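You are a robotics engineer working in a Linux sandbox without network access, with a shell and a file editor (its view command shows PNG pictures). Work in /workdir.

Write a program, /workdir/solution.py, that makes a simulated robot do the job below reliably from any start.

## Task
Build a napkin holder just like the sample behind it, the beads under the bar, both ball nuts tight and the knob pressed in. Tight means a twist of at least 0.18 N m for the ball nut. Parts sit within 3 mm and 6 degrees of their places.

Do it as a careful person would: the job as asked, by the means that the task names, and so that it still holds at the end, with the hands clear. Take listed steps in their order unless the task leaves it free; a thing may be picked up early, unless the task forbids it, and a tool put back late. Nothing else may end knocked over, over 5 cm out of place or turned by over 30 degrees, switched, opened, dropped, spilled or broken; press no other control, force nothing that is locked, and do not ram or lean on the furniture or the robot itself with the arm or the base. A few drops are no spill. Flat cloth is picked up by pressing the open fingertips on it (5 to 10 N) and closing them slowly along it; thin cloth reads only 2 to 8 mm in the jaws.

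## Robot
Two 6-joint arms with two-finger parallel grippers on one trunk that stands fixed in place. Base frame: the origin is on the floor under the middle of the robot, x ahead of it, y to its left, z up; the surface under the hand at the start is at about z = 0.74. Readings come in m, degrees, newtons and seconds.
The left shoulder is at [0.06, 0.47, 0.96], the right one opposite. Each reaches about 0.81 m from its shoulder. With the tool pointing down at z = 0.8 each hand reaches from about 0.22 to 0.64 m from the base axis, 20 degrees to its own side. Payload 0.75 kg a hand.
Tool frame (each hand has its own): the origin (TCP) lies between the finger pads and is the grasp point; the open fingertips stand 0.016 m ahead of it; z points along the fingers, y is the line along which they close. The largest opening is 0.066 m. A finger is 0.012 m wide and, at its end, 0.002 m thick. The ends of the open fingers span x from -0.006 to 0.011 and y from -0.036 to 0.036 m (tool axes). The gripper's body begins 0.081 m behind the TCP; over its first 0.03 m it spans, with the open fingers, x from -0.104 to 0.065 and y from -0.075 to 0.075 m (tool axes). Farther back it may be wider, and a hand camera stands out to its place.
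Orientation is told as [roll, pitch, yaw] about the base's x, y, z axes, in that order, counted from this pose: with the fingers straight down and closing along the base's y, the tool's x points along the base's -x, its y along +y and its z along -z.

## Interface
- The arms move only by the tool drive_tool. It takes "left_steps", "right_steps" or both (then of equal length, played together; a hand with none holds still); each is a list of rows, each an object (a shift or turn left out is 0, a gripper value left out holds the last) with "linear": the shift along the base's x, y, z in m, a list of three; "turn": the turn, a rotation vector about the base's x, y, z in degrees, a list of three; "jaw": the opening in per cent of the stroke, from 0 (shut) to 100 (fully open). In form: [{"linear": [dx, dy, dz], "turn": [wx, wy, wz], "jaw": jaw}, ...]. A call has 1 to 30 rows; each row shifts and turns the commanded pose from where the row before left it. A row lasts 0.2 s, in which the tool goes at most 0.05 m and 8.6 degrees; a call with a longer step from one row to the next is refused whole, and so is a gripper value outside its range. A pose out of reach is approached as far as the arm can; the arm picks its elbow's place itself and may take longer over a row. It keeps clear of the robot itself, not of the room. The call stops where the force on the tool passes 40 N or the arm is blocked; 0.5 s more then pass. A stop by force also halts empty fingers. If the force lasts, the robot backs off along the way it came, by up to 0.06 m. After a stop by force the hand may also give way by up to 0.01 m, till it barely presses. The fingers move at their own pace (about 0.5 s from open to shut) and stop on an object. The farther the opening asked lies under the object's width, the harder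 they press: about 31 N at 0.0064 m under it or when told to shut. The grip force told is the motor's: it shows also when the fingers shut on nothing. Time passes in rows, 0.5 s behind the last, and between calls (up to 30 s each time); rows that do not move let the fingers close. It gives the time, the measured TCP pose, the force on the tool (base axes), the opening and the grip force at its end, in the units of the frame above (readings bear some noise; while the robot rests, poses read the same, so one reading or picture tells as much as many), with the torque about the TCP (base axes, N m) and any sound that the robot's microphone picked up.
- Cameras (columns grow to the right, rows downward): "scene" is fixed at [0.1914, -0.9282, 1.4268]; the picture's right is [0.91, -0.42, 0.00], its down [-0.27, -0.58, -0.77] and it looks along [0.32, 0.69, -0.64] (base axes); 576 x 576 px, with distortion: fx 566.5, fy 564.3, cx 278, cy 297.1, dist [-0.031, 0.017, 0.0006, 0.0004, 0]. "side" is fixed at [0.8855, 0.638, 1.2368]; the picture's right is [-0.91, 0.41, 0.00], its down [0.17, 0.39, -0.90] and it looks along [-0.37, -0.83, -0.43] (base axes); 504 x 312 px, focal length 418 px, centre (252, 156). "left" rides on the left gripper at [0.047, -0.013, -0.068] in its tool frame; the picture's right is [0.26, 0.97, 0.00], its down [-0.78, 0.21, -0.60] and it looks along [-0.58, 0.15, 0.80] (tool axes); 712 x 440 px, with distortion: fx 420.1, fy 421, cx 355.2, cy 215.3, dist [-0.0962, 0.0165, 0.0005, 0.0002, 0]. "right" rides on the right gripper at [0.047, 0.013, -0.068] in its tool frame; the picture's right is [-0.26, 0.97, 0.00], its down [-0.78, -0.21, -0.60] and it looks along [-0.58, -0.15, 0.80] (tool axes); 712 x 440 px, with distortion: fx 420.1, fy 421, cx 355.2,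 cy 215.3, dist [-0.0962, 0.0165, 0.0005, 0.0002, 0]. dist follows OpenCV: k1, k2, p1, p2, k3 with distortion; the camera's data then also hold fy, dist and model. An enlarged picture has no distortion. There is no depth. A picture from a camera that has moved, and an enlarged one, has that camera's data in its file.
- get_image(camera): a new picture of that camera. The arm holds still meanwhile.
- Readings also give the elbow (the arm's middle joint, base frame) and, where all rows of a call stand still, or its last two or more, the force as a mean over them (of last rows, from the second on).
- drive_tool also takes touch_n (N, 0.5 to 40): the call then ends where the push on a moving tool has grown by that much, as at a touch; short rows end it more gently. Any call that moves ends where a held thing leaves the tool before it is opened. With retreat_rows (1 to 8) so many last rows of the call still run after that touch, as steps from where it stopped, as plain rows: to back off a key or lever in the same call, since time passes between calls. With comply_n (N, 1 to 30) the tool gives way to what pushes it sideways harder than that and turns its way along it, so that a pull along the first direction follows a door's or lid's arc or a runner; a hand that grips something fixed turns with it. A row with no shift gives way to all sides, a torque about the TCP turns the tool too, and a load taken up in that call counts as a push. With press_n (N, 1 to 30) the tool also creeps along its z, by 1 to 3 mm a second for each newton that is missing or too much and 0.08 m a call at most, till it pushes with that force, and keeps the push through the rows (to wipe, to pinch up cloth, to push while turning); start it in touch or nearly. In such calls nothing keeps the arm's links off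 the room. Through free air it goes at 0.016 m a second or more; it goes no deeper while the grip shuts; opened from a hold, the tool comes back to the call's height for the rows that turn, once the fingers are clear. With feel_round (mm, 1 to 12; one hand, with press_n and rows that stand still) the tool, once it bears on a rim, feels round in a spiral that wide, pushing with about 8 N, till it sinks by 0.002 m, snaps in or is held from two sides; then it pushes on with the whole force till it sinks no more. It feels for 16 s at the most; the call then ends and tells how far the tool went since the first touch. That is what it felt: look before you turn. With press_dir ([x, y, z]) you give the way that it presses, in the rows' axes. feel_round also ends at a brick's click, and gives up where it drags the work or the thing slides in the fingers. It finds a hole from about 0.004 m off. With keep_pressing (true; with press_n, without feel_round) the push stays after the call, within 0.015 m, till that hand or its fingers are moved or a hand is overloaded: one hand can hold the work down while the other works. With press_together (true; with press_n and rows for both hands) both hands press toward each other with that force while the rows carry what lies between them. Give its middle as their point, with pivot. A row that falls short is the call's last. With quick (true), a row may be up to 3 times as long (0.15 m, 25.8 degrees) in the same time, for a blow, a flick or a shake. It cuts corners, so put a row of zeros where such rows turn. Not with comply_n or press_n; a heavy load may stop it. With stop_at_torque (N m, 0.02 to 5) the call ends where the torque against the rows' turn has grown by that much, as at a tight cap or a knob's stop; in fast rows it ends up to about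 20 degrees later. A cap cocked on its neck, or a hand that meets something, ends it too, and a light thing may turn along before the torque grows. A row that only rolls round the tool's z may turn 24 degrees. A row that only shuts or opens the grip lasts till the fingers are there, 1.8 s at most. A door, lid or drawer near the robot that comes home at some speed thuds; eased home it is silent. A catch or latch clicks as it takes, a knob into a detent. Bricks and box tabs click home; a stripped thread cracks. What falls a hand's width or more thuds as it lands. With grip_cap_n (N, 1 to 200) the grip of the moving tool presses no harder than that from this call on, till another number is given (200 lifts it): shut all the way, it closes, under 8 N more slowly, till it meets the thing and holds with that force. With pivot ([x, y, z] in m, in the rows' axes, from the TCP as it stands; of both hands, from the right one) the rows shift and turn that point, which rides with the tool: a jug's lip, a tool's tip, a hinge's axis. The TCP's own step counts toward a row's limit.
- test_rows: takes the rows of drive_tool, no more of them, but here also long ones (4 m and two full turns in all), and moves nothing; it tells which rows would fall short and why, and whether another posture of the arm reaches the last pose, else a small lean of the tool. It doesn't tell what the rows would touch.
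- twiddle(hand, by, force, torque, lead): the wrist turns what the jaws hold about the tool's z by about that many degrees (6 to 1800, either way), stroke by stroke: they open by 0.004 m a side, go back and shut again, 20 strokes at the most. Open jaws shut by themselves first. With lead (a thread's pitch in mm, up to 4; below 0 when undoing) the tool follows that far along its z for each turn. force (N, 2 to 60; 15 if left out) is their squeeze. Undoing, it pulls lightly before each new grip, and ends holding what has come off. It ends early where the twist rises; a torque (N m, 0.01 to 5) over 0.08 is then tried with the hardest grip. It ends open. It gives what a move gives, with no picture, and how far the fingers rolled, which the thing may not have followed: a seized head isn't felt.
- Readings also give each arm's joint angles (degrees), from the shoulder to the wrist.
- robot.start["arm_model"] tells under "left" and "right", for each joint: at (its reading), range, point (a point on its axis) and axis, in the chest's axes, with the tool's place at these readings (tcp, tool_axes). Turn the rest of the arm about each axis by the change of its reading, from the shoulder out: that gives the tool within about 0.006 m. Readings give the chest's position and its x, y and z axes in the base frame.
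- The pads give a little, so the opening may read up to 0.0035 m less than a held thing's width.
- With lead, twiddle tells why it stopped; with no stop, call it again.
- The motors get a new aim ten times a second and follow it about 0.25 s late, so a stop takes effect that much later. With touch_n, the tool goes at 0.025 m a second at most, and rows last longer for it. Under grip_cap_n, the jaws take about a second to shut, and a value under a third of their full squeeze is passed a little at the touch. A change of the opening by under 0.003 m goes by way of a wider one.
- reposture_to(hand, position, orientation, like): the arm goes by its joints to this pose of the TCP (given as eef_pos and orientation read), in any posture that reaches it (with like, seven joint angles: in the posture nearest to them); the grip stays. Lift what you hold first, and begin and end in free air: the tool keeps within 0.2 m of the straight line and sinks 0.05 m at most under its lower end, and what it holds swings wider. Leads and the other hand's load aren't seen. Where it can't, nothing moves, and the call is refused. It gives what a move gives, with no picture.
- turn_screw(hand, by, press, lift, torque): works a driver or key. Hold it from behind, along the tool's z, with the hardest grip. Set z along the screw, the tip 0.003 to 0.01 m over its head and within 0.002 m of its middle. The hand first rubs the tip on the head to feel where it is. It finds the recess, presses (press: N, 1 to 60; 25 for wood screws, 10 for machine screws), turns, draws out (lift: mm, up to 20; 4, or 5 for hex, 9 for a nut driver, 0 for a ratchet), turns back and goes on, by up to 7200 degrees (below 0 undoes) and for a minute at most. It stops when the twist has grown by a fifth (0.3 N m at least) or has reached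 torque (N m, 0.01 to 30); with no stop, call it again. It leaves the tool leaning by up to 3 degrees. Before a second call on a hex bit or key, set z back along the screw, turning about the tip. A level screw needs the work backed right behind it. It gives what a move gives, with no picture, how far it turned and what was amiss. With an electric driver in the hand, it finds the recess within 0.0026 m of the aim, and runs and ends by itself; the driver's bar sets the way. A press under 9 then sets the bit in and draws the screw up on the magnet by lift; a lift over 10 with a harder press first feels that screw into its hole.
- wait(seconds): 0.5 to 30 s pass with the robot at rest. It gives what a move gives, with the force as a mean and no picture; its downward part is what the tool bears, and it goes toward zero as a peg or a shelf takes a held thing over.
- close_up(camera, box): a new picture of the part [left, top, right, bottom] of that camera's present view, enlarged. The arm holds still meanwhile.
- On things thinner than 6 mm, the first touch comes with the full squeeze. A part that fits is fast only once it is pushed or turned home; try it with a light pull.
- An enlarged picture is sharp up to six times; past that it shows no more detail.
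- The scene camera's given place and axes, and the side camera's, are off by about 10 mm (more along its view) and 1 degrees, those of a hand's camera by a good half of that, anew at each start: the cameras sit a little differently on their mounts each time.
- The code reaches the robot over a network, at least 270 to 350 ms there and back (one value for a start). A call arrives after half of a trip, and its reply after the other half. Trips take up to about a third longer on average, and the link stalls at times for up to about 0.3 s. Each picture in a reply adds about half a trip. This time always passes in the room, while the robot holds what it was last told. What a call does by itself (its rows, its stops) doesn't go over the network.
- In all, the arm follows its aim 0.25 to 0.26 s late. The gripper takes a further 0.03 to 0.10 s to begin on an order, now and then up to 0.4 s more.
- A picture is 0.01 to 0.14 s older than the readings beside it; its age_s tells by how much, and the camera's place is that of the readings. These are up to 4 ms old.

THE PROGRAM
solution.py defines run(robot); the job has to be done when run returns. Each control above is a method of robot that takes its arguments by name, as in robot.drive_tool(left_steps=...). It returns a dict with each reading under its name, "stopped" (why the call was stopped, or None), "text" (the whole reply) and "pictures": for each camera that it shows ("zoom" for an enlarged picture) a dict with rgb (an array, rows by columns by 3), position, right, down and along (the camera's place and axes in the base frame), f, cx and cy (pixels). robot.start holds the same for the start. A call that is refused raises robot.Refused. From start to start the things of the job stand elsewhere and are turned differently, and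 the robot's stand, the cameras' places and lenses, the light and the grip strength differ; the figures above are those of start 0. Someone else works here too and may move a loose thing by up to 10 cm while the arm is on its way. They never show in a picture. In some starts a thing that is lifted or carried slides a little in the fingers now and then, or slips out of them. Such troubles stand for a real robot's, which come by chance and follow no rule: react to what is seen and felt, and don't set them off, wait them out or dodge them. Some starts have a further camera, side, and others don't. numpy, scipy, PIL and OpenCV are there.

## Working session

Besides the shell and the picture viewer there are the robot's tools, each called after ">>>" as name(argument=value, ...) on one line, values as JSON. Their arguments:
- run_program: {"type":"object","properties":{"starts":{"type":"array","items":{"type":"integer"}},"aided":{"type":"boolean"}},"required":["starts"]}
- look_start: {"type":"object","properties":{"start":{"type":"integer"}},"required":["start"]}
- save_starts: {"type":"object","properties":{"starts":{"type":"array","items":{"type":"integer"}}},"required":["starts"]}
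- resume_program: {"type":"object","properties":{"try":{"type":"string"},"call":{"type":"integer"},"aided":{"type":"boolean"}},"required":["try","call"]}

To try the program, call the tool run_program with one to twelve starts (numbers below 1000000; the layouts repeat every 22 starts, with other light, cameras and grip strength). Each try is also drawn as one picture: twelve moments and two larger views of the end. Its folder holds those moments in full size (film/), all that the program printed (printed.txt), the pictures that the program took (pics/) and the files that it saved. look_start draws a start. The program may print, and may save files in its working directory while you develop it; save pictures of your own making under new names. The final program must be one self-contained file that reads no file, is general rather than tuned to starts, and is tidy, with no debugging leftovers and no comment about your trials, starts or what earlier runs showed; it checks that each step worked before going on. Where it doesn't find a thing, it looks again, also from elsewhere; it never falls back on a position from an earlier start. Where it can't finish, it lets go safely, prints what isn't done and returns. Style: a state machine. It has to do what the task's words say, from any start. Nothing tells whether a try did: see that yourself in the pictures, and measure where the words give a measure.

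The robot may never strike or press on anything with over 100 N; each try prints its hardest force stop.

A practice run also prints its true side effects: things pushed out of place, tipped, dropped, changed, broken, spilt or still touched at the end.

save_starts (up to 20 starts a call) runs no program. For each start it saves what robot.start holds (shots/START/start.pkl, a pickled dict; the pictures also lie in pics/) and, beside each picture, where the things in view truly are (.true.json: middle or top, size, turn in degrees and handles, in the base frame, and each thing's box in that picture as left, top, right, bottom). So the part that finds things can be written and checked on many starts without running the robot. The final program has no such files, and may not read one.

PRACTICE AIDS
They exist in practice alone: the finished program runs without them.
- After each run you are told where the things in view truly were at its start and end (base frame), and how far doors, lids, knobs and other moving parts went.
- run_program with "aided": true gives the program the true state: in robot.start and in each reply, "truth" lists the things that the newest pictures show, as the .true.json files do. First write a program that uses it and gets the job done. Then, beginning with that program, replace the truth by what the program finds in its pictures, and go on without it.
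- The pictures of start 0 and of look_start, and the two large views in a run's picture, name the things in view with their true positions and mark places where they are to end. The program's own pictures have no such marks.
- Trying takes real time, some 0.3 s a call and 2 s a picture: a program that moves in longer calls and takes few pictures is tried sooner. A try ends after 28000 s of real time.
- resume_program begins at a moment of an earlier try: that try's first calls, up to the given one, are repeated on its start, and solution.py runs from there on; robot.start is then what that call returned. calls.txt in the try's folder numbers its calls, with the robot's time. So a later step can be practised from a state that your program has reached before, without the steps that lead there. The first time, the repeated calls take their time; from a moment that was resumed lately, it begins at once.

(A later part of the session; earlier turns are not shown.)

```bash
cd /workdir; cat src/dev_log.py exp/d1.py src/h_finding.py src/c_shapes.py src/d_calibration.py
```

```text
# ---------------------------------------------------------------- development recorder
import pickle as _pickle, time as _time, traceback as _traceback, os as _os


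class Recorder:
    def __init__(self, robot):
        self._robot = robot
        self._file = open("log.pkl", "wb")
        self.Refused = robot.Refused
        self.start = robot.start
        self.count = 0
        self._dump("start", {}, robot.start)

    def _dump(self, name, kw, reply):
        r = dict(reply)
        r["pictures"] = {c: {**p, "rgb": cv2.imencode(".png", p["rgb"][:, :, ::-1], [cv2.IMWRITE_PNG_COMPRESSION, 1])[1]}
                         for c, p in reply.get("pictures", {}).items()}
        _pickle.dump((name, kw, r), self._file)
        self._file.flush()

    def note(self, tag, data):
        _pickle.dump(("note", tag, data), self._file)

    def __getattr__(self, name):
        def call(**kw):
            try:
                reply = getattr(self._robot, name)(**kw)
            except self.Refused as e:
                _pickle.dump(("refused", (name, kw), str(e)), self._file)
                raise
            self.count += 1
            _LOG["t"] = reply.get("time", _LOG.get("t", 0))
            self._dump(name, kw, reply)
            return reply
        return call


U6 = np.array([1e3, 1e3, 1e3, 1 / DEG, 1 / DEG, 1 / DEG])
np.set_printoptions(linewidth=200, suppress=True, precision=2)
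_LOG = {"file": None, "robot": None}


def log(*a):
    r = _LOG["robot"]
    a = [round(x, 3) if isinstance(x, (float, np.floating)) else x for x in a]
    print("[%d]" % (r.count if r else 0), *a, file=_LOG["file"], flush=True)


def note_view(eyes, arm, view):
    if _LOG["robot"]:
        _LOG["robot"].note("view", (arm.hand, view.T, arm.T, arm.width, [(f.name, f.T) for f in eyes.world.fixtures],
                                    [(p.kind.name, p.T) for p in eyes.world.parts if p.local is not None]))


def note_part(part):
    if _LOG["robot"] and part.local is not None:
        _LOG["robot"].note("part", (part.kind.name, part.T))


def record(robot):
    _LOG["file"] = open("out.txt", "w")
    _LOG["robot"] = Recorder(robot)
    return _LOG["robot"]


def log_reply(arm, reply):
    extra = {k: v for k, v in reply.items() if k not in ("text", "pictures", "truth", "stopped", "time") and not k.startswith(("left", "right", "chest"))}
    if reply["stopped"] or extra:
        log("  !", arm.hand, reply["stopped"], extra, arm.force, "w %.1f" % (arm.width * 1e3))


def note_state(job, state):
    log("STATE", state.__name__, "t=%.0f cpu=%.0f" % (_LOG.get("t", 0), _time.process_time()))
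    w = job.world
    if not w.parts:
        return
    every = w.stores + _LOG.setdefault("seats", w.seats)
    def grasp(p):
        return p.grasp and next((i for i, g in enumerate(p.kind.grasps) if g is p.grasp), None)
    snap = dict(state=state.__name__, belief=(job.belief.mean, job.belief.covariance, job.belief.slots), outline=w.outline,
                scene=job.eyes.told_scene,
                arms=[{k: v for k, v in vars(a).items() if k in ("aim", "planned", "axis", "q", "width", "told_mount", "kinematics_state")} | {"kin": vars(a.kinematics)} for a in job.arms],
                parts=[(p.local, every.index(p.seat) if p.seat else None, job.arms.index(p.arm) if p.arm else None, grasp(p)) for p in w.parts],
                done=[s.done for s in every], seat=every.index(job.seat) if job.seat else None, arm=job.arms.index(job.arm) if job.arm else None)
    _pickle.dump(snap, open("snap_%04d_%s.pkl" % (_LOG["robot"].count, state.__name__), "wb"))


def load_state(job, path):
    snap = _pickle.load(open(path, "rb"))
    w = job.world
    job.belief.mean, job.belief.covariance, job.belief.slots = snap["belief"]
    w.lay_out([DARK_SPINDLE, PALE_SPINDLE, PALE_SPINDLE, DARK_SPINDLE] * 2)
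    w.outline = snap["outline"]
    every = w.stores + _LOG.setdefault("seats", w.seats)
    for a, d in zip(job.arms, snap["arms"]):
        vars(a.kinematics).update(d.pop("kin"))
        vars(a).update(d)
    for p, (local, seat, arm, g) in zip(w.parts, snap["parts"]):
        p.local, p.seat, p.arm = local, None if seat is None else every[seat], None if arm is None else job.arms[arm]
        p.grasp = None if g is None else p.kind.grasps[g]
        if p.seat:
            p.seat.part = p
        if p.arm:
            p.arm.held = p
    for s, d in zip(every, snap["done"]):
        s.done = d
    job.seat = None if snap["seat"] is None else every[snap["seat"]]
    job.arm = None if snap["arm"] is None else job.arms[snap["arm"]]
    return getattr(job, snap["state"])


def start_number():
    return int(_os.getcwd().split("start")[-1].split("_")[0])


def dev_start(job):
    return job.survey
def zoom(job, cam, p, half):
    if cam not in job.robot.start["pictures"]: return
    v = View(job.robot.start["pictures"][cam]); u = v.project(p)[0]; h = half * v.f[0] / norm(p - v.T[:3, 3]); w = h * v.width / v.height
    try: job.robot.close_up(camera=cam, box=[int(b) for b in (max(0, u[0] - w), max(0, u[1] - h), min(v.width, u[0] + w), min(v.height, u[1] + h))])
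    except job.robot.Refused as e: log(e)


def screw_test(job, arm, seat):
    self = job.hands; part = arm.held; entry = seat.entries[0]
    poses = np.array([pose(seat.T[:3, 3] + UP * entry, tool_axes(a * DEG)) for a in range(0, 360, 2)])
    R = poses[np.nanargmin(np.abs(arm.solve(poses)[:, 5] + 162 * DEG)), :3, :3]
    def tool(h): return pose(seat.T[:3, 3] + UP * h - R @ part.local[:3, 3], R)
    def rep(tag, r=None): log(tag, (arm.T[:3, 3] + arm.T[:3, :3] @ L[:3, 3] - seat.T[:3, 3]) * 1e3, "F", arm.force, "M", arm.moment * 100, "w %.1f" % (arm.width * 1e3), "q6 %.0f" % (arm.q[5] / DEG), (r or {}).get("stopped") or "")
    def see(tag):
        view = job.eyes.look(arm); keep = part.local.copy(); job.eyes.check_hold(view, arm)
        log(tag, "seen", (part.T - seat.T)[:3, 3] * 1e3, "local", part.local[:3, 3] * 1e3); part.local[:3, :3] = keep[:3, :3]
        zoom(job, "side", seat.T[:3, 3] + UP * 0.005, 0.03)
    self.travel(arm, tool(entry + 0.004), height=0.018); see("hover")
    self.poise(arm, tool(entry + 0.004), part.local[:3, 3]); see("poised")
    arm.settle(part.local[:3, 3], seat.T[:3, 3] + UP * (entry + 0.004), within=0.0005); L = part.local.copy(); rep("settled")
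    for k in range(3):
        self.lower(arm, 0.003, 0.003); rep("down")
    see("touch")
    for k in range(4):
        rep("roll", arm.roll(81 * DEG, 14 * DEG, rest=1))
    see("rolled")
    for k in range(3):
        self.lower(arm, -0.004, 0.002); rep("up"); see("pull")
    self.lower(arm, 0.009, 0.003); rep("down"); see("back")
    for stroke in range(16):
        arm.held = None
        arm.play([], 0.031); rep("open")
        arm.roll(-162 * DEG - arm.q[5], 23.5 * DEG); rep("back")
        view = job.eyes.look(arm); part.arm = None; part.local = shifted(seat.T, UP * max(entry - 0.001 * stroke, 0))
        fit = match_part(view, job.world, part, part.local, spread((0.0004, 0.0004, 0.003), 0.1)); log("nut", fit.support, fit.count, (fit.T - seat.T)[:3, 3] * 1e3)
        h = (arm.T[:3, 3] + arm.T[:3, :3] @ L[:3, 3] - fit.T[:3, 3])[2]
        if fit.support > 0.6 and h > -0.0005: self.lower(arm, h + 0.001)
        arm.play([], 0.0); rep("shut")
        if arm.width < 0.015: break
        r = arm.roll(324 * DEG, 20 * DEG, stop_at_torque=0.22); rep("roll", r); log([l for l in r["text"].split("\n") if not l.startswith(("left_", "right_", "chest", "time"))])
        if stroke % 3 == 0: zoom(job, "side", seat.T[:3, 3] + UP * 0.005, 0.03)
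        if r["stopped"]: break
    arm.play([], 0.04); part.move(seat.T, seat); arm.planned = arm.q; self.step_back(arm); job.eyes.look(arm); zoom(job, "side", seat.T[:3, 3] + UP * 0.005, 0.03)
    job.world.stages = []


def dev_start(job):
    nut_only = start_number() in (28, 6)
    def first():
        job.world.stages = [st for st in job.world.stages if (st[0].kind is NUT) == nut_only]
        return job.choose
    stock = job.take_stock
    def take_stock():
        stock()
        job.take_stock = stock
        return first
    job.take_stock = take_stock
    def screw():
        screw_test(job, job.arm, job.seat)
        return job.finish
    job.screw = screw
    return job.survey


# ---------------------------------------------------------------- finding things in pictures

JITTER = [mm(0, 0, 0), mm(4, 0, 0), mm(-4, 0, 0), mm(0, 4, 0), mm(0, -4, 0)]


def around(point, distance):
    """The corners of the square of table that reaches that far from the point."""
    return vec(point[0] - distance, point[1] - distance, TABLE_Z), vec(point[0] + distance, point[1] + distance, TRAY_Z)


def tiles(view, pixels):
    """Boxes, each a third of the view across, that between them cover these pixels."""
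    size = vec(view.width, view.height) // 3
    last = vec(view.width, view.height) - size
    pixels = pixels[view.shows(pixels)]
    corners = np.array(list(itertools.product(*(np.linspace(0, end, 33).round() for end in last))))
    low, high = corners + 10 * (corners > 0), corners + size - 10 * (corners < last)
    inside = ((pixels > low[:, None]) & (pixels < high[:, None])).all(2)
    left, weight, boxes = inside.any(0), 1 / inside.sum(0).clip(1) ** 2, []
    while left.any():
        best = (inside[:, left] @ weight[left]).argmax()
        left &= ~inside[best]
        boxes.append([int(edge) for edge in (*corners[best], *(corners[best] + size))])
    return boxes


def share(view, tint, size):
    """For each pixel, how much of the square of that many pixels around it has the tint."""
    return cv2.blur(view.tinted(tint).astype(np.float32), (size, size))


def within(view, pixels):
    """What the view shows inside the outline of these pixels."""
    mask = np.zeros(view.blind.shape, np.uint8)
    if len(pixels) > 2:
        cv2.fillConvexPoly(mask, cv2.convexHull(np.round(pixels).astype(np.int32)), 1)
    return cv2.erode(mask, np.ones((3, 3), np.uint8)) > view.blind


def spot_fixture(views, fixture, members, corners, taken):
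    """The best fit of a fixture between two corners that lies on none of the fixtures taken, or None."""
    coarse = overhead(views, corners[0] - mm(150, 150, 0), corners[1] + mm(150, 150, 0), 0.003)
    if fixture.tint is TEAL:
        gate = share(coarse, TEAL, 25) > 0.02
    else:
        gate = share(coarse, fixture.tint, 35) > 0.35
    for other in taken:
        gate &= ~coarse.covered(other.members[0][0].solids, other.T)
    poses = [pose((0, 0, fixture.level), R) for R in turns(4, 180)]
    fits = []
    for _, pixel, index in sweep(coarse, members, poses, gate, 5):
        T = pose(coarse.on_level(pixel, fixture.level)[0], poses[index][:3, :3])
        if all(norm((T - fit.T)[:2, 3]) > 0.02 for fit in fits):
            fine = overhead(views, *around(T[:3, 3], 0.23), 0.0015)
            both = [locate(fine, members, T @ pose(R=R), spread((0.005, 0.005, 0.004), (0.7, 0.7, 2))) for R in HALF_TURNS[:2]]
            fits.append(max(both, key=lambda fit: fit.merit))
            if fits[-1].support > 0.8:
                break
    return max((fit for fit in fits if fit.support > 0.6 and fit.count > 100), key=lambda fit: fit.merit, default=None)


def match_part(view, world, part, T, doubt, wide=True):
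    """Fit a part near T; the fit's worth joins how well its edges and its colour agree."""
    fit = locate(view, part.members, T, doubt, world.screens(view, T, part.kind.length / 2 + 0.01, part), wide)
    inside = within(view, fit.pixels)
    colour = view.tinted(part.kind.tint)[inside].sum() / (inside.sum() + 1)
    fit.worth = fit.support * min(1.0, 0.4 + colour) * min(1.0, 0.5 + fit.count / 50) - 0.008 * fit.cost
    return fit


def identify(view, world, relief, part, pixel, turned):
    """The best fit of a loose part whose middle is seen near the pixel, turned about as the pose turned tells."""
    kind, guesses, fits = part.kind, [], []
    for level, shift in itertools.product((TABLE_Z, TRAY_Z), JITTER):
        T = relief.lay(kind, pose(view.on_level(pixel, level + turned[2, 3])[0] + shift, turned[:3, :3]))
        T = pose(view.on_level(pixel, T[2, 3])[0], T[:3, :3])
        if all(abs(T[2, 3] - other[2, 3]) > 0.003 or norm(difference(T, other)[3:]) > 5 * DEG for other in guesses):
            guesses.append(T)
    for T in guesses:
        tilt = 0.3 if np.abs(T[2, :3]).max() > 0.9999 else 4
        fit = match_part(view, world, part, T, spread((0.003, 0.003, 0.001), (tilt, tilt, 2 if kind.length > 0.05 else 8)),
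                         kind.length > 0.1)
        rest = min((abs(relief.lay(kind, shifted(fit.T, shift / 2))[2, 3] - fit.T[2, 3]) for shift in JITTER))
        fit.worth -= min(0.3, 20 * max(rest - 0.003, 0))
        fits.append(fit)
    return max(fits, key=lambda fit: fit.worth)


def spot_part(view, world, part, rests, most, zone):
    """The fits of a loose part in an overhead view, the best first: away from all known parts, and where zone is true."""
    kind = part.kind
    solids = [(thing, apply(thing.T @ M, corners)) for thing in world.things(part) for shape, M in thing.members
              for corners in shape.solids]
    known = view.covered([c for thing, c in solids if isinstance(thing, Part) or c[:, 2].max() > TABLE_Z + 0.035], SAME)
    free = view.tinted(kind.tint) & (cv2.dilate(known.astype(np.uint8), np.ones((5, 5), np.uint8)) == 0)
    gate = cv2.dilate((cv2.blur(free.astype(np.float32), (5, 5)) > 0.6).astype(np.uint8), np.ones((11, 11), np.uint8)) > known
    v, u = np.mgrid[4:view.height:8, 4:view.width:8]
    gate &= np.kron(zone(view.on_level(np.c_[u.ravel(), v.ravel()], TABLE_Z + 0.01)).reshape(u.shape), np.ones((8, 8), bool))
    poses = kind.resting(rests)
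    places = sweep(view, part.members, [shifted(T, UP * (TABLE_Z + 0.008)) for T in poses], gate, most)
    relief = Relief(world.things(part)) if places else None
    fits = [identify(view, world, relief, part, pixel, poses[index]) for _, pixel, index in places]
    for fit in fits:
        inside = within(view, fit.pixels)
        fit.worth -= known[inside].sum() / (inside.sum() + 1) / 2
    return sorted(fits, key=lambda fit: -fit.worth)


# ---------------------------------------------------------------- the kit, in mm

TABLE_Z = 0.740
TRAY_Z = TABLE_Z + 16 * MM
BASE_Z = TABLE_Z + 18 * MM
ROD_X, ROD_TOP = 80 * MM, 93 * MM
HOLES_Y = vec(-60, -31, 31, 60) * MM
SLOT_Y = -70 * MM
PLINTH_Z = TABLE_Z + 40 * MM


def mm(*values):
    return np.array(values, float) * MM


def slot_shape():
    shape = Shape().box(mm(-40, -7.4, 0), mm(40, 7.4, 11.8), bottom=False)
    for k in (-1, 1):
        shape.line(mm(-35.5, 3.5 * k, 11.8), mm(35.5, 3.5 * k, 11.8), UP, UP, darker=vec(0, -k, 0))
        shape.line(mm(35.5 * k, -3.5, 11.8), mm(35.5 * k, 3.5, 11.8), UP, UP, darker=vec(-k, 0, 0))
    return shape


def base_shape():
    shape = block_shape(98, 78, 18)
    for x in (-ROD_X, ROD_X):
        for y in HOLES_Y:
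            shape.circle(vec(x, y, 0), 4 * MM, hole=True)
        shape.round(mm((2.75, 2), (2.75, 91.5), (1.8, 92.5)), (x, 0, 0), 0.002).post(2.9 * MM, 0, ROD_TOP, (x, 0, 0))
        shape.circle(vec(x, 0, 92.4 * MM), 1.8 * MM, n=10)
    return shape


def block_shape(half_x, half_y, height):
    return Shape().box(mm(-half_x, -half_y, -height), mm(half_x, half_y, 0), bottom=False, step=0.004)


def peg_shape():
    return Shape().post(2.5 * MM, 0, 10 * MM)


def spindle_shape():
    half = [(6.5, 14), (6.2, 16), (5.1, 19.8), (6.2, 23.5), (6.5, 25.5), (6.5, 30)]
    tenon = [(4, 30), (4, 39), (2.5, 40.5)]
    shape = Shape().round(mm(*[(r, -z) for r, z in half[::-1]], *half))
    shape.round(mm(*tenon)).round(mm(*[(r, -z) for r, z in tenon[::-1]]))
    for k in (-1, 1):
        shape.circle(mm(0, 0, 30 * k), 6.5 * MM, k).circle(mm(0, 0, 40.5 * k), 2.5 * MM, k, n=10)
        shape.post(6.5 * MM, 24.5 * MM * k, 30 * MM * k)
    return shape.post(6.5 * MM, -15 * MM, 15 * MM).post(5.3 * MM, -25 * MM, 25 * MM).post(4 * MM, -40 * MM, 40 * MM)


def ring_shape(radius, half_height, chamfer):
    band, face = half_height - chamfer, radius - chamfer
    shape = Shape().round(mm((face, -half_height), (radius, -band), (radius, band), (face, half_height)), step=0.0007)
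    for k in (-1, 1):
        shape.circle(mm(0, 0, half_height * k), 3.5 * MM, k, hole=True)
        shape.rim(half_height * k * MM, face * MM, UP * k, vec(1, 0, k)).rim(band * k * MM, radius * MM, vec(1, 0, k), vec(1, 0, 0))
        shape.post(face * MM, half_height * k * MM, band * k * MM, top_radius=radius * MM)
    return shape.post(radius * MM, -band * MM, band * MM)


def strip_shape(half_length, half_width, holes):
    shape = Shape().box(mm(-half_length, -half_width, -6), mm(half_length, half_width, 6))
    for x, radius in holes:
        for k in (-1, 1):
            shape.circle(mm(x, 0, 6 * k), radius * MM, k, hole=True)
    return shape


def rail_shape():
    return strip_shape(75, 11, [(0, 3.6), (-31, 4.2), (31, 4.2), (-60, 4.2), (60, 4.2)])


def bar_shape():
    return strip_shape(94, 12, [(0, 3.6), (-80, 3.8), (80, 3.8)])


def plate_shape():
    return Shape().box(mm(-35, -3, -14), mm(35, 3, 14))


def nut_shape():
    shape = Shape().ball(mm(0, 0, 0), 12.5 * MM, -10.3 * MM).round(mm((7, -12.5), (7, -10.4)), step=0.0005)
    shape.circle(mm(0, 0, -12.5), 7 * MM, -1, n=28).circle(mm(0, 0, -12.5), 3.2 * MM, -1, hole=True)
    for k in (-1, 1):
        shape.post(12.5 * MM, 0, 7 * MM * k, top_radius=10.4 * MM).post(10.4 * MM, 7 * MM * k, 12 * MM * k, top_radius=4.5 * MM)
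    return shape


def knob_shape():
    shape = Shape().round(mm((3, -8), (4, -7), (4, 0)))
    shape.round(mm((8, 0), (8, 3), (5, 6), (5, 10), (11, 13), (11, 20.5), (10.3, 22.2), (8.5, 23)))
    outward = vec(1, 0, 0)
    shape.rim(0, 8 * MM, -UP, outward).rim(13 * MM, 11 * MM, vec(1, 0, -2), outward)
    shape.rim(22.6 * MM, 9.8 * MM, vec(1, 0, 2), vec(2, 0, 1))
    return shape.post(11 * MM, 13 * MM, 22.5 * MM).post(8 * MM, 0, 3 * MM).post(4.5 * MM, -8 * MM, 13 * MM)


def finger_edges(width):
    """The outline of the two fingers that their own camera sees, in the tool's axes."""
    shape = Shape()
    for k in (-1, 1):
        def at(x, y, z):
            return vec(x * MM, k * (width / 2 + y * MM), z * MM)
        inward, front = vec(0, -k, 0), vec(1, 0, 0)
        near, far = at(8.1, 0.07, 16), at(-1.9, 0.07, 16)
        shape.line(near, far, inward, inward, 0.0005, -UP).line(far, at(-15.8, 3.9, -24), inward, inward, 0.0007, front)
        shape.line(at(8.1, 1.6, 16), at(16.25, 18.9, -24), front, front, 0.0007, inward)
        shape.line(near, at(16.06, 3.9, -24), inward, inward, 0.001)
    return shape


def finger_solids(width):
    tip = mm((8.1, 0, 16), (-1.9, 0, 16), (8.1, 1.6, 16), (-1.9, 1.6, 16),
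             (17.5, 4.4, -30), (-18, 4.4, -30), (17.5, 21.5, -30), (-18, 21.5, -30))
    root = mm((17.5, 4.4, -30), (-18, 4.4, -30), (17.5, 24, -28), (-18, 24, -28), (24, 12, -34),
              (26, 12, -60), (26, 36, -60), (24, 33, -34), (-24, 5, -60), (-24, 36, -60))
    return [(corners + vec(0, width / 2, 0)) * vec(1, k, 1) for k in (-1, 1) for corners in (tip, root)]


# ---------------------------------------------------------------- calibration


class Belief:
    """A joint Gaussian belief about named groups of numbers, fed with seen poses."""

    def __init__(self):
        self.mean, self.covariance, self.slots = np.zeros(0), np.zeros((0, 0)), {}

    def __getitem__(self, name):
        return self.mean[self.slots[name]]

    def reset(self, name, mean, sigma):
        if name not in self.slots:
            self.slots[name] = np.arange(len(mean)) + len(self.mean)
            self.mean = np.pad(self.mean, (0, len(mean)))
            self.covariance = np.pad(self.covariance, (0, len(mean)))
        slot = self.slots[name]
        self.mean[slot] = mean
        self.covariance[slot] = self.covariance[:, slot] = 0
        self.loosen(name, sigma)

    def loosen(self, name, sigma):
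        self.covariance[self.slots[name], self.slots[name]] += np.square(sigma)

    def linearise(self, function, names, at=None):
        """A pose as a function of the named groups: its value, and how it is nudged by each number of the belief."""
        values = (self.mean if at is None else at).copy()
        T = function(*(values[self.slots[name]] for name in names))
        J = np.zeros((6, len(values)))
        for i in np.concatenate([self.slots[name] for name in names]):
            values[i] += 1e-5
            other = function(*(values[self.slots[name]] for name in names))
            values[i] -= 1e-5
            turn = other[:3, :3] @ T[:3, :3].T
            J[:, i] = np.r_[other[:3, 3] - T[:3, 3], turn[2, 1], turn[0, 2], turn[1, 0]] / 1e-5
        return T, J

    def predict(self, function, names):
        T, J = self.linearise(function, names)
        return T, J @ self.covariance @ J.T

    def update(self, function, names, seen, noise, gate=math.inf, at=None):
        """Take in a seen value of the pose, unless it is too unlikely; tells how unlikely it was."""
        around = self.mean if at is None else at
        for _ in range(2 if at is None else 1):
            T, J = self.linearise(function, names, around)
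            miss = difference(seen, T) - J @ (self.mean - around)
            S = np.linalg.inv(J @ self.covariance @ J.T + noise)
            gain = self.covariance @ J.T @ S
            around = self.mean + gain @ miss
        surprise = float(miss @ S @ miss)
        if surprise < gate:
            self.mean = around
            keep = np.eye(len(around)) - gain @ J
            self.covariance = keep @ self.covariance @ keep.T + gain @ noise @ gain.T
        return surprise


def level_pose(place, z):
    return pose((place[0], place[1], z), rot_z(place[2]))


def camera_pose(picture):
    u, _, vt = np.linalg.svd(np.c_[picture["right"], picture["down"], picture["along"]])
    return pose(picture["position"], u @ vt)


def tool_reading(reply, hand):
    turn = Rotation.from_euler("xyz", reply[hand + "_orientation"], degrees=True).as_matrix()
    return pose(reply[hand + "_eef_pos"], turn @ TOOL_DOWN)
```

```bash
cd /workdir; cat src/a_geometry.py; sed -n 1,482p src/b_vision.py
```

```text
import copy
import functools
import itertools
import math

import cv2
import numpy as np
from scipy.optimize import linprog
from scipy.spatial import ConvexHull, cKDTree
from scipy.spatial.transform import Rotation

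cv2.setNumThreads(1)

# ---------------------------------------------------------------- rigid motions

UP = np.array([0.0, 0.0, 1.0])
TOOL_DOWN = np.diag([-1.0, 1.0, -1.0])
DEG = math.pi / 180
MM = 0.001
SAME = np.eye(4)


def vec(*values):
    return np.array(values, float)


def norm(v):
    return float(np.linalg.norm(v))


def unit(v):
    return np.asarray(v, float) / (np.linalg.norm(v, axis=-1, keepdims=True) + 1e-12)


def wrap(angle, period=2 * math.pi):
    return (angle + period / 2) % period - period / 2


def rot(rotvec):
    return cv2.Rodrigues(np.asarray(rotvec, float))[0]


def rotvec(R):
    return Rotation.from_matrix(R).as_rotvec()


def rot_x(a):
    c, s = math.cos(a), math.sin(a)
    return np.array([[1, 0, 0], [0, c, -s], [0, s, c]])


def rot_y(a):
    c, s = math.cos(a), math.sin(a)
    return np.array([[c, 0, s], [0, 1, 0], [-s, 0, c]])


def rot_z(a):
    c, s = math.cos(a), math.sin(a)
    return np.array([[c, -s, 0], [s, c, 0], [0, 0, 1]])


def pose(p=(0, 0, 0), R=None):
    T = np.eye(4)
    T[:3, 3] = p
    if R is not None:
        T[:3, :3] = R
    return T


def inv(T):
    return pose(-T[:3, :3].T @ T[:3, 3], T[:3, :3].T)


def apply(T, points):
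    return np.asarray(points, float) @ T[:3, :3].T + T[:3, 3]


def shifted(T, shift):
    moved = T.copy()
    moved[..., :3, 3] += shift
    return moved


def nudged(T, step):
    """T shifted by step[:3] and turned about its own origin by step[3:], both in the outer axes."""
    return pose(T[:3, 3] + step[:3], rot(step[3:]) @ T[:3, :3])


def difference(A, B):
    """The step that nudges B into A."""
    return np.r_[A[:3, 3] - B[:3, 3], rotvec(A[:3, :3] @ B[:3, :3].T)]


def yaw_of(T):
    return math.atan2(T[1, 0], T[0, 0])


def heading(a):
    return vec(math.cos(a), math.sin(a), 0)


def turn_between(a, b):
    """The least rotation that takes direction a to direction b."""
    axis = np.cross(a, b)
    return rot(unit(axis) * math.atan2(norm(axis), float(np.dot(a, b))))


def tool_axes(yaw, tilt=0.0, lean=0.0):
    """Fingers down; the camera looks toward yaw, the fingertips are tilted that way and leant to its left."""
    return rot_z(yaw) @ rot_y(-tilt) @ rot_x(lean) @ TOOL_DOWN


# ---------------------------------------------------------------- arm kinematics


class Kinematics:
    """Waist, shoulder, elbow and a spherical wrist; angles in radians, counted alike for both arms."""

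    def __init__(self, model, chest):
        points = np.array(model["point"], float)
        at = np.array(model["at"], float) * DEG
        self.shoulder = np.round(points[1] + chest, 3)
        upper = points[3] - points[1]
        self.upper = norm(upper)
        self.crank = math.atan2(norm(upper[:2]), upper[2]) - at[1]
        self.fore = norm(points[5] - points[3])
        self.hand = norm(np.array(model["tcp"]) - points[5])
        side = math.copysign(1, model["axis"][0][2])
        self.signs = vec(side, 1, 1, side, 1, side)
        limits = np.array(model["range"], float)[[0, 1, 3, 4, 5, 6]] * DEG
        self.low, self.high = limits[:, 0], limits[:, 1]

    def from_reading(self, angles):
        return np.array(angles, float)[[0, 1, 3, 4, 5, 6]] * DEG * self.signs

    def chain(self, q):
        """The tool's pose, and a point on each joint's axis with that axis."""
        waist = rot_z(q[0])
        elbow = self.shoulder + waist @ rot_y(q[1] + self.crank) @ UP * self.upper
        fore = waist @ rot_y(q[1] + q[2])
        wrist = elbow + fore[:, 2] * self.fore
        rolled = fore @ rot_z(q[3])
        R = rolled @ rot_y(q[4]) @ rot_z(q[5])
        points = np.array([self.shoulder, self.shoulder, elbow, wrist, wrist, wrist])
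        axes = np.array([UP, waist[:, 1], waist[:, 1], fore[:, 2], rolled[:, 1], R[:, 2]])
        return pose(wrist + R[:, 2] * self.hand, R), points, axes

    def forward(self, q):
        return self.chain(q)[0]

    def jacobian(self, q):
        T, points, axes = self.chain(q)
        return np.vstack([np.cross(axes, T[:3, 3] - points).T, axes.T])

    def inverse(self, T):
        """Joint angles with the elbow up and the wrist bent down, for a pose or a stack of them; nan beyond the arm's length."""
        d = T[..., :3, 3] - T[..., :3, 2] * self.hand - self.shoulder
        span = np.linalg.norm(d, axis=-1)
        span = np.where((span > 0.05) & (span < self.upper + self.fore), span, np.nan)
        at_shoulder = np.arccos((self.upper ** 2 + span ** 2 - self.fore ** 2) / (2 * self.upper * span))
        at_elbow = np.arccos((self.upper ** 2 + self.fore ** 2 - span ** 2) / (2 * self.upper * self.fore))
        q0 = np.arctan2(d[..., 1], d[..., 0])
        q1 = np.arctan2(np.hypot(d[..., 0], d[..., 1]), d[..., 2]) - at_shoulder - self.crank
        q2 = math.pi - at_elbow + self.crank
        c0, s0, c, s = (f(a)[..., None] for a in (q0, q1 + q2) for f in (np.cos, np.sin))
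        outward, y = c0 * T[..., 0, :3] + s0 * T[..., 1, :3], c0 * T[..., 1, :3] - s0 * T[..., 0, :3]
        x, z = c * outward - s * T[..., 2, :3], s * outward + c * T[..., 2, :3]
        return np.stack([q0, q1, q2, np.arctan2(y[..., 2], x[..., 2]), np.arccos(np.clip(z[..., 2], -1, 1)),
                         np.arctan2(z[..., 1], -z[..., 0])], -1)


# ---------------------------------------------------------------- shapes


def box_corners(low, high):
    return np.array([[x, y, z] for x in (low[0], high[0]) for y in (low[1], high[1]) for z in (low[2], high[2])], float)


class Shape:
    """What a camera can see of a rigid thing: sharp edges, round surfaces, and convex solids that hide what lies behind."""

    def __init__(self):
        self.edges = np.zeros((0, 4, 3))      # point, tangent, and the normals of the two faces that meet there
        self.darker = np.zeros((0, 3))        # the side on which an edge is known to be the darker
        self.rounds = []                      # (axis position, rows of radius, height, radial and axial normal)
        self.balls = []                       # (centre, radius, lowest z, highest z)
        self.solids = []                      # corner points of convex pieces
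        self._planes = self._radius = None

    def _add(self, points, tangents, first, second, darker=0.0):
        rows = np.stack([np.broadcast_to(a, points.shape) for a in (points, tangents, first, second)], 1)
        self.edges = np.concatenate([self.edges, rows])
        self.darker = np.concatenate([self.darker, np.broadcast_to(darker, points.shape)])
        return self

    def line(self, a, b, first, second, step=0.002, darker=0.0):
        a, b = np.asarray(a, float), np.asarray(b, float)
        n = max(2, int(norm(b - a) / step))
        return self._add(a + np.outer((np.arange(n) + 0.5) / n, b - a), unit(b - a), first, second, darker)

    def circle(self, centre, radius, facing=1, hole=False, dark=True, n=20):
        a = np.arange(n) * 2 * math.pi / n
        out = np.c_[np.cos(a), np.sin(a), np.zeros(n)]
        return self._add(centre + out * radius, np.cross(UP, out), UP * facing, UP * facing if hole else out,
                         -out if hole and dark else 0.0)

    def rim(self, z, radius, first, second, n=40):
        """A circle about z where two faces meet; their normals are given as at the circle's point on the x axis."""
        a = np.arange(n) * 2 * math.pi / n
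        out = np.c_[np.cos(a), np.sin(a), np.zeros(n)]
        return self._add(out * radius + UP * z, np.cross(UP, out), *(unit(out * f[0] + UP * f[2]) for f in (first, second)))

    def box(self, low, high, bottom=True, step=0.002, solid=True):
        ends = np.array([low, high], float)
        axes = np.eye(3)
        for k in range(3):
            i, j = (k + 1) % 3, (k + 2) % 3
            for si in (0, 1):
                for sj in (0, 1):
                    a, b = ends.copy()
                    a[i] = b[i] = ends[si, i]
                    a[j] = b[j] = ends[sj, j]
                    if bottom or k == 2 or a[2] > ends[0, 2]:
                        self.line(a, b, axes[i] * (2 * si - 1), axes[j] * (2 * sj - 1), step)
        if solid:
            self.solids.append(box_corners(low, high))
        return self

    def round(self, profile, at=(0, 0, 0), step=0.001):
        """A surface turned about z through the profile's (radius, height) points, from the bottom up."""
        profile = np.array(profile, float)
        for a, b in zip(profile, profile[1:]):
            n = max(1, int(norm(b - a) / step))
            outward = unit(vec(b[1] - a[1], a[0] - b[0]))
            rows = np.c_[a + np.outer((np.arange(n) + 0.5) / n, b - a), np.tile(outward, (n, 1))]
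            if self.rounds and np.array_equal(self.rounds[-1][0], at):
                rows = np.vstack([self.rounds.pop()[1], rows])
            self.rounds.append((np.array(at, float), rows))
        return self

    def ball(self, centre, radius, low=-1.0, high=1.0):
        self.balls.append((np.array(centre, float), radius, low, high))
        return self

    def post(self, radius, low, high, at=(0, 0, 0), top_radius=None):
        """A round solid about z."""
        a = np.arange(10) * math.pi / 5
        ring = np.c_[np.cos(a), np.sin(a), np.zeros(10)]
        self.solids.append(np.vstack([ring * radius + UP * low, ring * (top_radius or radius) + UP * high]) + at)
        return self

    def radius(self):
        if self._radius is None:
            self._radius = np.linalg.norm(np.vstack(self.solids or [np.zeros(3)]), axis=1).max()
        return self._radius

    def planes(self):
        if self._planes is None:
            self._planes = [np.unique(np.round(ConvexHull(s).equations, 6), axis=0) for s in self.solids]
        return self._planes

    def outline(self, eye):
        """Points on the contours seen from eye, the normals across them, and whether the darker side is known."""
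        P, tangent, first, second = self.edges.transpose(1, 0, 2)
        look = unit(eye - P)
        front = np.maximum((first * look).sum(1), (second * look).sum(1)) > 0.08
        across = unit(np.cross(tangent, look))
        points, normals, signs = [P[front]], [across[front]], [-np.sign((across * self.darker).sum(1))[front]]
        for at, rows in self.rounds:
            e = eye - at
            r, z, nr, nz = rows.T
            c = (nr * r + nz * (z - e[2])) / (nr * norm(e[:2]) + 1e-9)
            seen = np.abs(c) < 1
            for side in (-1, 1):
                a = math.atan2(e[1], e[0]) + side * np.arccos(c[seen])
                out = np.c_[np.cos(a), np.sin(a), np.zeros(len(a))]
                points.append(at + out * r[seen, None] + np.outer(z[seen], UP))
                normals.append(out * nr[seen, None] + np.outer(nz[seen], UP))
        for centre, radius, low, high in self.balls:
            d = eye - centre
            u = unit(np.cross(d, vec(0.31, 0.53, 0.79)))
            a = np.arange(64) * math.pi / 32
            s = radius / norm(d)
            out = (np.outer(np.cos(a), u) + np.outer(np.sin(a), np.cross(unit(d), u))) * math.sqrt(max(0, 1 - s * s)) + unit(d) * s
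            on = centre + out * radius
            keep = (on[:, 2] > low) & (on[:, 2] < high)
            points.append(on[keep])
            normals.append(out[keep])
        points, normals = np.vstack(points), np.vstack(normals)
        return points, normals, np.r_[signs[0], np.zeros(len(points) - len(signs[0]))]

    def hides(self, eye, points, margin, clear=0.0015):
        """Which points are out of eye's sight behind the solids, these grown by margin."""
        hidden = np.zeros(len(points), bool)
        rays = points - eye
        length = np.linalg.norm(rays, axis=1)
        for corners, planes in zip(self.solids, self.planes()):
            centre = corners.mean(0) - eye
            near = np.flatnonzero(centre @ centre - (rays @ centre / length) ** 2
                                  < (np.linalg.norm(corners - eye - centre, axis=1).max() + abs(margin)) ** 2)
            if not len(near):
                continue
            rate = rays[near] @ planes[:, :3].T
            rate[np.abs(rate) < 1e-12] = 1e-12
            t = (margin - planes[:, 3] - planes[:, :3] @ eye) / rate
            enter = np.where(rate < 0, t, -np.inf).max(1)
            leave = np.where(rate > 0, t, np.inf).min(1)
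            hidden[near] |= (enter < leave) & (leave > 0) & (enter < 1 - (clear + 2 * max(margin, 0)) / length[near])
        return hidden


# ---------------------------------------------------------------- pictures

TRUST = 0.15    # neighbouring contour points share their errors, so each counts as this much of a measurement


class View:
    """A picture and the pose of the camera that took it."""

    def __init__(self, picture):
        self.rgb = np.ascontiguousarray(picture["rgb"])
        self.height, self.width = self.rgb.shape[:2]
        self.f = vec(picture["f"], picture.get("fy") or picture["f"])
        self.centre = vec(picture["cx"], picture["cy"])
        self.dist = np.array(picture["dist"] if picture.get("dist") is not None else np.zeros(5), float)
        u, _, vt = np.linalg.svd(np.c_[picture["right"], picture["down"], picture["along"]])
        self.T = pose(picture["position"], u @ vt)
        self.blind = np.zeros((self.height, self.width), bool)
        self.marks, self._maps, self._hues = [], {}, None

    def smooth(self):
        return cv2.GaussianBlur(self.rgb.astype(np.float32), (0, 0), 0.7)

    def pixels(self, local):
        """Where points given in the camera's axes fall in the picture."""
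        xy = local[:, :2] / np.maximum(local[:, 2:], 1e-3)
        if self.dist.any():
            k1, k2, p1, p2, k3 = self.dist
            x, y = xy.T
            r2 = np.minimum(x * x + y * y, 2.0)
            xy = xy * (1 + r2 * (k1 + r2 * (k2 + r2 * k3)))[:, None] + np.c_[
                2 * p1 * x * y + p2 * (r2 + 2 * x * x), p1 * (r2 + 2 * y * y) + 2 * p2 * x * y]
        return xy * self.f + self.centre

    def project(self, points):
        return self.pixels(apply(inv(self.T), np.atleast_2d(points)))

    def rays(self, pixels):
        K = np.array([[self.f[0], 0, self.centre[0]], [0, self.f[1], self.centre[1]], [0, 0, 1]])
        xy = cv2.undistortPoints(np.asarray(pixels, float).reshape(-1, 1, 2), K, self.dist)[:, 0]
        return unit(np.c_[xy, np.ones(len(xy))]) @ self.T[:3, :3].T

    def on_level(self, pixels, z):
        rays = self.rays(pixels)
        return self.T[:3, 3] + rays * ((z - self.T[2, 3]) / rays[:, 2])[:, None]

    def shows(self, pixels, border=3):
        inside = ((pixels >= border) & (pixels < (self.width - border - 1, self.height - border - 1))).all(1)
        u, v = np.round(pixels[inside]).astype(int).T
        inside[inside] = ~self.blind[v, u]
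        return inside

    def sample(self, pixels):
< truncated lines 365-380 >
...reen, blue = np.log(self.smooth + 4).transpose(2, 0, 1)
            light = (red + green + blue) / 3
            self._hues = np.dstack([light - np.median(light[::5, ::5][~self.blind[::5, ::5]]), red - green, green - blue])
        return self._hues

    def tinted(self, tint):
        """Which pixels have hues between one of the tint's pairs of lower and upper bounds."""
        if tint not in self._maps:
            self._maps[tint] = np.any([cv2.inRange(self.hues(), *bounds) for bounds in zip(tint[::2], tint[1::2])], 0) & ~self.blind
        return self._maps[tint]

    def covered(self, solids, T):
        """Which pixels these convex solids cover."""
        mask = np.zeros(self.blind.shape, np.uint8)
        for corners in solids:
            local = apply(inv(self.T) @ T, corners)
            if local[:, 2].min() < 0.05:
                local = np.vstack([(local + share * (local[:, None] - local)).reshape(-1, 3) for share in (0, 0.25, 0.5)])
            local = local[local[:, 2] > 0.008]
            if len(local):
                cv2.fillConvexPoly(mask, cv2.convexHull(np.clip(self.pixels(local), -9999, 9999).round().astype(np.int32)), 1)
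        return mask > 0


def contrast(change, level):
    """The strength of a colour change relative to the brightness around it; a change of hue counts the more."""
    relative = change / (level + 14)
    grey = relative.mean(-1)
    return np.sqrt(grey ** 2 + 2.0 * ((relative - grey[..., None]) ** 2).sum(-1)), grey


def edge_maps(image, step):
    level = cv2.blur(image, (7, 7))
    gx, gy = (cv2.Sobel(image, cv2.CV_32F, i, 1 - i, scale=1 / 8) / (level + 14) for i in (1, 0))
    gx, gy = (np.dstack([g.mean(2), 1.4 * (g - g.mean(2, keepdims=True))]) for g in (gx, gy))
    xx, yy, xy = (gx * gx).sum(2), (gy * gy).sum(2), (gx * gy).sum(2)
    strength = np.sqrt(xx + yy)
    strength = np.maximum(strength - cv2.blur(strength, (9, 9)), 0)
    strength = strength ** 2 / (strength ** 2 + 0.02 ** 2)
    direction = np.arctan2(2 * xy, xx - yy)
    maps = []
    for k in range(8):
        layer = strength * np.maximum(np.cos(direction - k * math.pi / 4), 0) ** 2
        layer = cv2.dilate(layer.astype(np.float32), np.ones((step | 1, step | 1), np.uint8))
        maps.append(cv2.GaussianBlur(layer, (0, 0), 0.5 * step)[::step, ::step])
    return np.array(maps)


class Fit:
    """The result of matching shapes to a picture."""

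    def __init__(self, T, information, support, count, cost, pull=np.zeros(6), pixels=()):
        self.T, self.information, self.support, self.count, self.cost = T, information, support, count, cost
        self.pull, self.pixels, self.worth = pull, pixels, 0.0

    def measurement(self):
        """The pose that the picture alone tells, and its covariance."""
        covariance = np.linalg.inv(self.information + np.linalg.inv(spread(0.05, 30)))
        return nudged(self.T, covariance @ self.pull), covariance / TRUST

    @property
    def merit(self):
        return (self.support - 0.35) * self.count - self.cost


def contour(view, members, T, others=(), spacing=4.0, whole=False):
    """The visible contour of members (shape, pose within T): points in T's axes, pixel normals, darker sides, owners."""
    to_camera = inv(view.T) @ T
    eye = inv(to_camera)[:3, 3]
    rows = []
    for owner, (shape, M) in enumerate(members):
        P, N, sign = shape.outline(apply(inv(M), eye))
        rows.append(np.c_[apply(M, P), N @ M[:3, :3].T, sign, np.full(len(P), owner)])
    rows = np.vstack(rows)
    local = apply(to_camera, rows[:, :3])
    pixels = view.pixels(local)
    keep = (local[:, 2] > 0.02) & (whole or view.shows(pixels))
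    rows, local, pixels = rows[keep], local[keep], pixels[keep]
    normals = unit((rows[:, 3:6] @ to_camera[:3, :3].T)[:, :2])
    cell = np.c_[pixels // spacing, np.arctan2(normals[:, 1], normals[:, 0]) // 0.8] @ vec(1e6, 1e2, 1)
    keep = np.sort(np.unique(cell, return_index=True)[1])
    rows, normals = rows[keep], normals[keep]
    hidden = np.zeros(len(rows), bool)
    for shape, M in members:
        hidden |= shape.hides(apply(inv(M), eye), apply(inv(M), rows[:, :3]), -0.0003)
    for shape, M, margin in others:
        back = inv(M) @ T
        hidden |= shape.hides(apply(back, eye), apply(back, rows[:, :3]), margin)
    return rows[~hidden, :3], normals[~hidden], rows[~hidden, 6], rows[~hidden, 7].astype(int)


def edge_candidates(view, pixels, normals, signs, reach):
    """Offsets along each normal at which the picture has an edge, and how much each is to be believed."""
    offsets = np.arange(-reach - 4, reach + 5, dtype=np.float32)
    line = pixels[:, None] + normals[:, None] * offsets[None, :, None]
    along = np.c_[-normals[:, 1], normals[:, 0]][:, None] * 0.9
    ahead, behind = view.sample(line + along), view.sample(line - along)
    colours = (view.sample(line) + ahead + behind) / 3
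    level = cv2.blur(colours, (7, 1))[:, 1:-1]
    strength, grey = contrast((colours[:, 2:] - colours[:, :-2]) / 2, level)
    sideways = contrast((ahead - behind)[:, 1:-1] / 1.8, level)[0]
    left, mid, right = strength[:, 2:-4], strength[:, 3:-3], strength[:, 4:-2]
    sharp = np.maximum(mid - np.minimum(strength[:, :-6], strength[:, 6:]), 0)
    belief = sharp ** 2 / (sharp ** 2 + 0.018 ** 2) * (0.6 + 0.4 * np.tanh(sharp / 0.1))
    belief *= (mid >= left) & (mid > right) & (grey[:, 3:-3] * signs[:, None] >= 0) & (sideways[:, 3:-3] < 0.8 * mid)
    belief *= view.shows(line[:, 4:-4].reshape(-1, 2), 1).reshape(belief.shape)
    return offsets[4:-4] + 0.5 * (left - right) / np.minimum(left - 2 * mid + right, -1e-9) * (belief > 0), belief


def pixel_rates(view, T, points, normals):
    """How far each point moves along its pixel normal as T is nudged."""
    world = apply(T, points)
    local = apply(inv(view.T), world)
    pixels = view.pixels(local)
    rate = np.stack([((view.pixels(local + axis * 1e-5) - pixels) * normals).sum(1) / 1e-5 for axis in np.eye(3)], 1)
    rate = rate @ view.T[:3, :3].T
    return pixels, np.c_[rate, np.cross(world - T[:3, 3], rate)]


def refine(view, members, T, prior, covariance, others=(), reaches=(9, 5, 3), spacing=4.0):
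    """Slide the members' pose from T onto the picture's edges, held by a prior pose with that covariance."""
    precision = np.linalg.inv(covariance)
    result = Fit(T, np.zeros((6, 6)), 0.0, 0, 0.0)
    for reach in reaches:
        points, normals, signs, _ = contour(view, members, T, others, spacing)
        if len(points) < 6:
            return result
        pixels, J = pixel_rates(view, T, points, normals)
        offsets, belief = edge_candidates(view, pixels, normals, signs, reach)
        away, step = difference(T, prior), np.zeros(6)
        for width in np.geomspace(reach * 0.6, max(0.8, reach * 0.22), 6):
            miss = offsets - (J @ step)[:, None]
            like = belief * np.exp(-0.5 * (miss / width) ** 2)
            total = like.sum(1)
            weight = total / (total + 0.15) / (width ** 2 + 0.5)
            information = (J * weight[:, None]).T @ J
            pull = J.T @ (weight * (like * miss).sum(1) / (total + 1e-9))
            step += np.linalg.solve(information + precision, pull - precision @ (away + step))
        T = nudged(T, step)
        close = (belief * np.exp(-0.5 * ((offsets - (J @ step)[:, None]) / 1.2) ** 2)).max(1)
        away = difference(T, prior)
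        result = Fit(T, information, float(np.minimum(close / 0.6, 1).mean()), len(points),
                     0.5 * away @ precision @ away, precision @ away, pixels)
    return result


def search(view, members, T, covariance, others=(), most=3, step=3):
    """Poses near T at which the members' contour, shifted, turned and scaled as a whole, lies on the picture's edges."""
    points, normals, _, _ = contour(view, members, T, others, 7.0)
    if len(points) < 6:
        return []
    pick = np.linspace(0, len(points) - 1, min(len(points), 160)).astype(int)
    points, normals = points[pick], normals[pick]
    pixels, Ju = pixel_rates(view, T, points, vec(1, 0))
    Jv = pixel_rates(view, T, points, vec(0, 1))[1]
    J = np.stack([Ju, Jv], 1)
    mean = J.mean(0)
    root = np.linalg.cholesky(covariance)
    _, spread, modes = np.linalg.svd((J - mean).reshape(-1, 6) @ root / math.sqrt(len(points)), full_matrices=False)
    shift_covariance = mean @ covariance @ mean.T + np.eye(2)
    span = np.minimum(np.ceil(3 * np.sqrt(np.diag(shift_covariance)) / step).astype(int), 40)
    maps = np.pad(view.edge_maps(step), ((0, 0), (90, 90), (90, 90)))
    layer = np.round(np.arctan2(normals[:, 1], normals[:, 0]) / (math.pi / 8)).astype(int) % 8
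    windows = np.lib.stride_tricks.sliding_window_view(maps, (2 * span[1] + 1, 2 * span[0] + 1), (1, 2))
    shifts = np.stack(np.meshgrid(np.arange(-span[0], span[0] + 1), np.arange(-span[1], span[1] + 1)), -1) * step
    penalty = 0.004 * np.einsum("...i,ij,...j", shifts, np.linalg.inv(shift_covariance), shifts)
    counts = [min(int(2.2 * s / (1.1 * step) + 0.5), limit) for s, limit in zip(spread, (4, 3, 1))]
    found = []
    for amounts in itertools.product(*(np.linspace(-2.2, 2.2, 2 * n + 1) if n else [0.0] for n in counts)):
        bend = root @ (modes[:3].T @ amounts)
        moved = pixels + (J - mean) @ bend
        u, v = np.clip(np.round(moved / step).astype(int) + 90 - span, 0, np.array(windows.shape[2:0:-1]) - 1).T
        score = windows[layer, v, u].mean(0) - penalty - 0.004 * np.dot(amounts, amounts)
        best = np.unravel_index(score.argmax(), score.shape)
        found.append((score[best], moved + shifts[best]))
    poses, taken = [], []
    for _, moved in sorted(found, key=lambda item: -item[0]):
        if all(np.abs(moved - other).mean() > 1.5 * step for other in taken):
            taken.append(moved)
            guess = T
            for _ in range(2):
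                now = view.project(apply(guess, points))
                A = J.reshape(-1, 6) / 4
                guess = nudged(guess, np.linalg.solve(A.T @ A + np.linalg.inv(covariance), A.T @ (moved - now).ravel() / 4
                                                      - np.linalg.solve(covariance, difference(guess, T))))
            poses.append(guess)
            if len(poses) == most:
                break
    return poses


def locate(view, members, T, covariance, others=(), wide=True):
    """The pose near T that best explains the picture."""
    guesses = [T] + (search(view, members, T, covariance, others) if wide else [])
    fits = [refine(view, members, guess, T, covariance, others, (7, 4), 6.0) for guess in guesses]
    return refine(view, members, max(fits, key=lambda fit: fit.merit).T, T, covariance, others, (3, 3), 3.0)


def spread(shift, turn, about=None, T=None):
    """A covariance of nudges from their sizes in m and degrees; with about, T turns about that point instead."""
    C = np.diag(np.r_[np.broadcast_to(shift, 3), np.broadcast_to(turn, 3) * DEG] ** 2)
    return C if about is None else carried(C, about, T[:3, 3])


def lever(start, end):
    """Maps a nudge about the point start to the same motion as a nudge about the point end."""
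    A = np.eye(6)
    A[:3, 3:] = np.cross(np.eye(3), end - start).T
    return A


def carried(covariance, start, end):
    return lever(start, end) @ covariance @ lever(start, end).T


def overhead(views, low, high, grain):
    """Pictures from one eye, the later over the earlier, redrawn as one that looks straight down between two corners."""
    eye, level = views[0].T[:3, 3], (low[2] + high[2]) / 2
    rows, columns = np.ceil((high - low)[:2] / grain / 8).astype(int)
    x, y = np.meshgrid(*(high[i] - (np.arange(n) * 8 + 3.5) * grain for i, n in enumerate((rows, columns))), indexing="ij")
    rgb, seen = np.zeros((rows * 8, columns * 8, 3), np.uint8), np.zeros((rows * 8, columns * 8), bool)
    for view in views:
        grid = view.project(np.c_[x.ravel(), y.ravel(), np.full(x.size, level)]).reshape(rows, columns, 2)
        grid = cv2.resize(np.clip(grid, -9999, 9999).astype(np.float32), None, fx=8, fy=8, interpolation=cv2.INTER_LINEAR)
        clear = np.pad(~view.blind[2:-2, 2:-2], 2).astype(np.uint8)
        clear = cv2.remap(clear, grid, None, cv2.INTER_NEAREST) > 0
        if seen.any() and not clear.any():
            continue
        drawn = cv2.remap(view.rgb, grid, None, cv2.INTER_LINEAR, borderMode=cv2.BORDER_REPLICATE)
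        both = (clear & seen)[::4, ::4]
        if both.any():
            drawn = cv2.convertScaleAbs(drawn, alpha=float(np.median((rgb[::4, ::4, 1][both] + 0.5) / (drawn[::4, ::4, 1][both] + 0.5))))
        np.copyto(rgb, drawn, where=(clear if seen.any() else ~seen)[..., None])
        seen |= clear
    flat = View({"rgb": rgb, "f": (eye[2] - level) / grain, "cx": (high[1] - eye[1]) / grain, "cy": (high[0] - eye[0]) / grain,
                 "position": eye, "right": (0, -1, 0), "down": (-1, 0, 0), "along": -UP})
    flat.blind = ~seen
    return flat


def sweep(view, members, poses, gate, most, step=2, block=128):
    """Slide the members, in each of the poses, over an overhead view; the best places as (score, pixel, index of the pose)."""
    gate = gate[::step, ::step]
    score, which = np.zeros(gate.shape, np.float32), np.zeros(gate.shape, int)
    border, maps = 130, None
    for top, left in itertools.product(range(0, gate.shape[0], block), range(0, gate.shape[1], block)):
        v, u = np.nonzero(gate[top:top + block, left:left + block])
        if not len(v):
            continue
        if maps is None:
            maps = np.pad((view.edge_maps(step) * 255).astype(np.uint8), ((0, 0), (border, border), (border, border)))
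        v0, v1, u0, u1 = top + v.min(), top + v.max() + 1, left + u.min(), left + u.max() + 1
        middle = vec(u0 + u1, v0 + v1) * step / 2
        for index, T in enumerate(poses):
            T = pose(view.on_level(middle, T[2, 3])[0], T[:3, :3])
            points, normals, _, _ = contour(view, members, T, (), 1.5 * step, whole=True)
            pick = np.linspace(0, len(points) - 1, min(len(points), 140)).astype(int)
            cells = np.clip(np.round((view.project(apply(T, points[pick])) - middle) / step), -border, border).astype(int) + border
            layers = np.round(np.arctan2(normals[pick, 1], normals[pick, 0]) / (math.pi / 8)).astype(int) % 8
            total = np.zeros((v1 - v0, u1 - u0), np.uint16)
            for layer, (du, dv) in zip(layers, cells):
                total += maps[layer, v0 + dv:v1 + dv, u0 + du:u1 + du]
            total = total / (255.0 * len(pick))
            better = total > score[v0:v1, u0:u1]
            score[v0:v1, u0:u1][better], which[v0:v1, u0:u1][better] = total[better], index
    score *= gate
    found = []
    while len(found) < most and score.max() > 0.15:
        v, u = np.unravel_index(score.argmax(), score.shape)
        found.append((float(score[v, u]), vec(u, v) * step, which[v, u]))
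        cv2.circle(score, (int(u), int(v)), 5, 0, -1)
    return found
```

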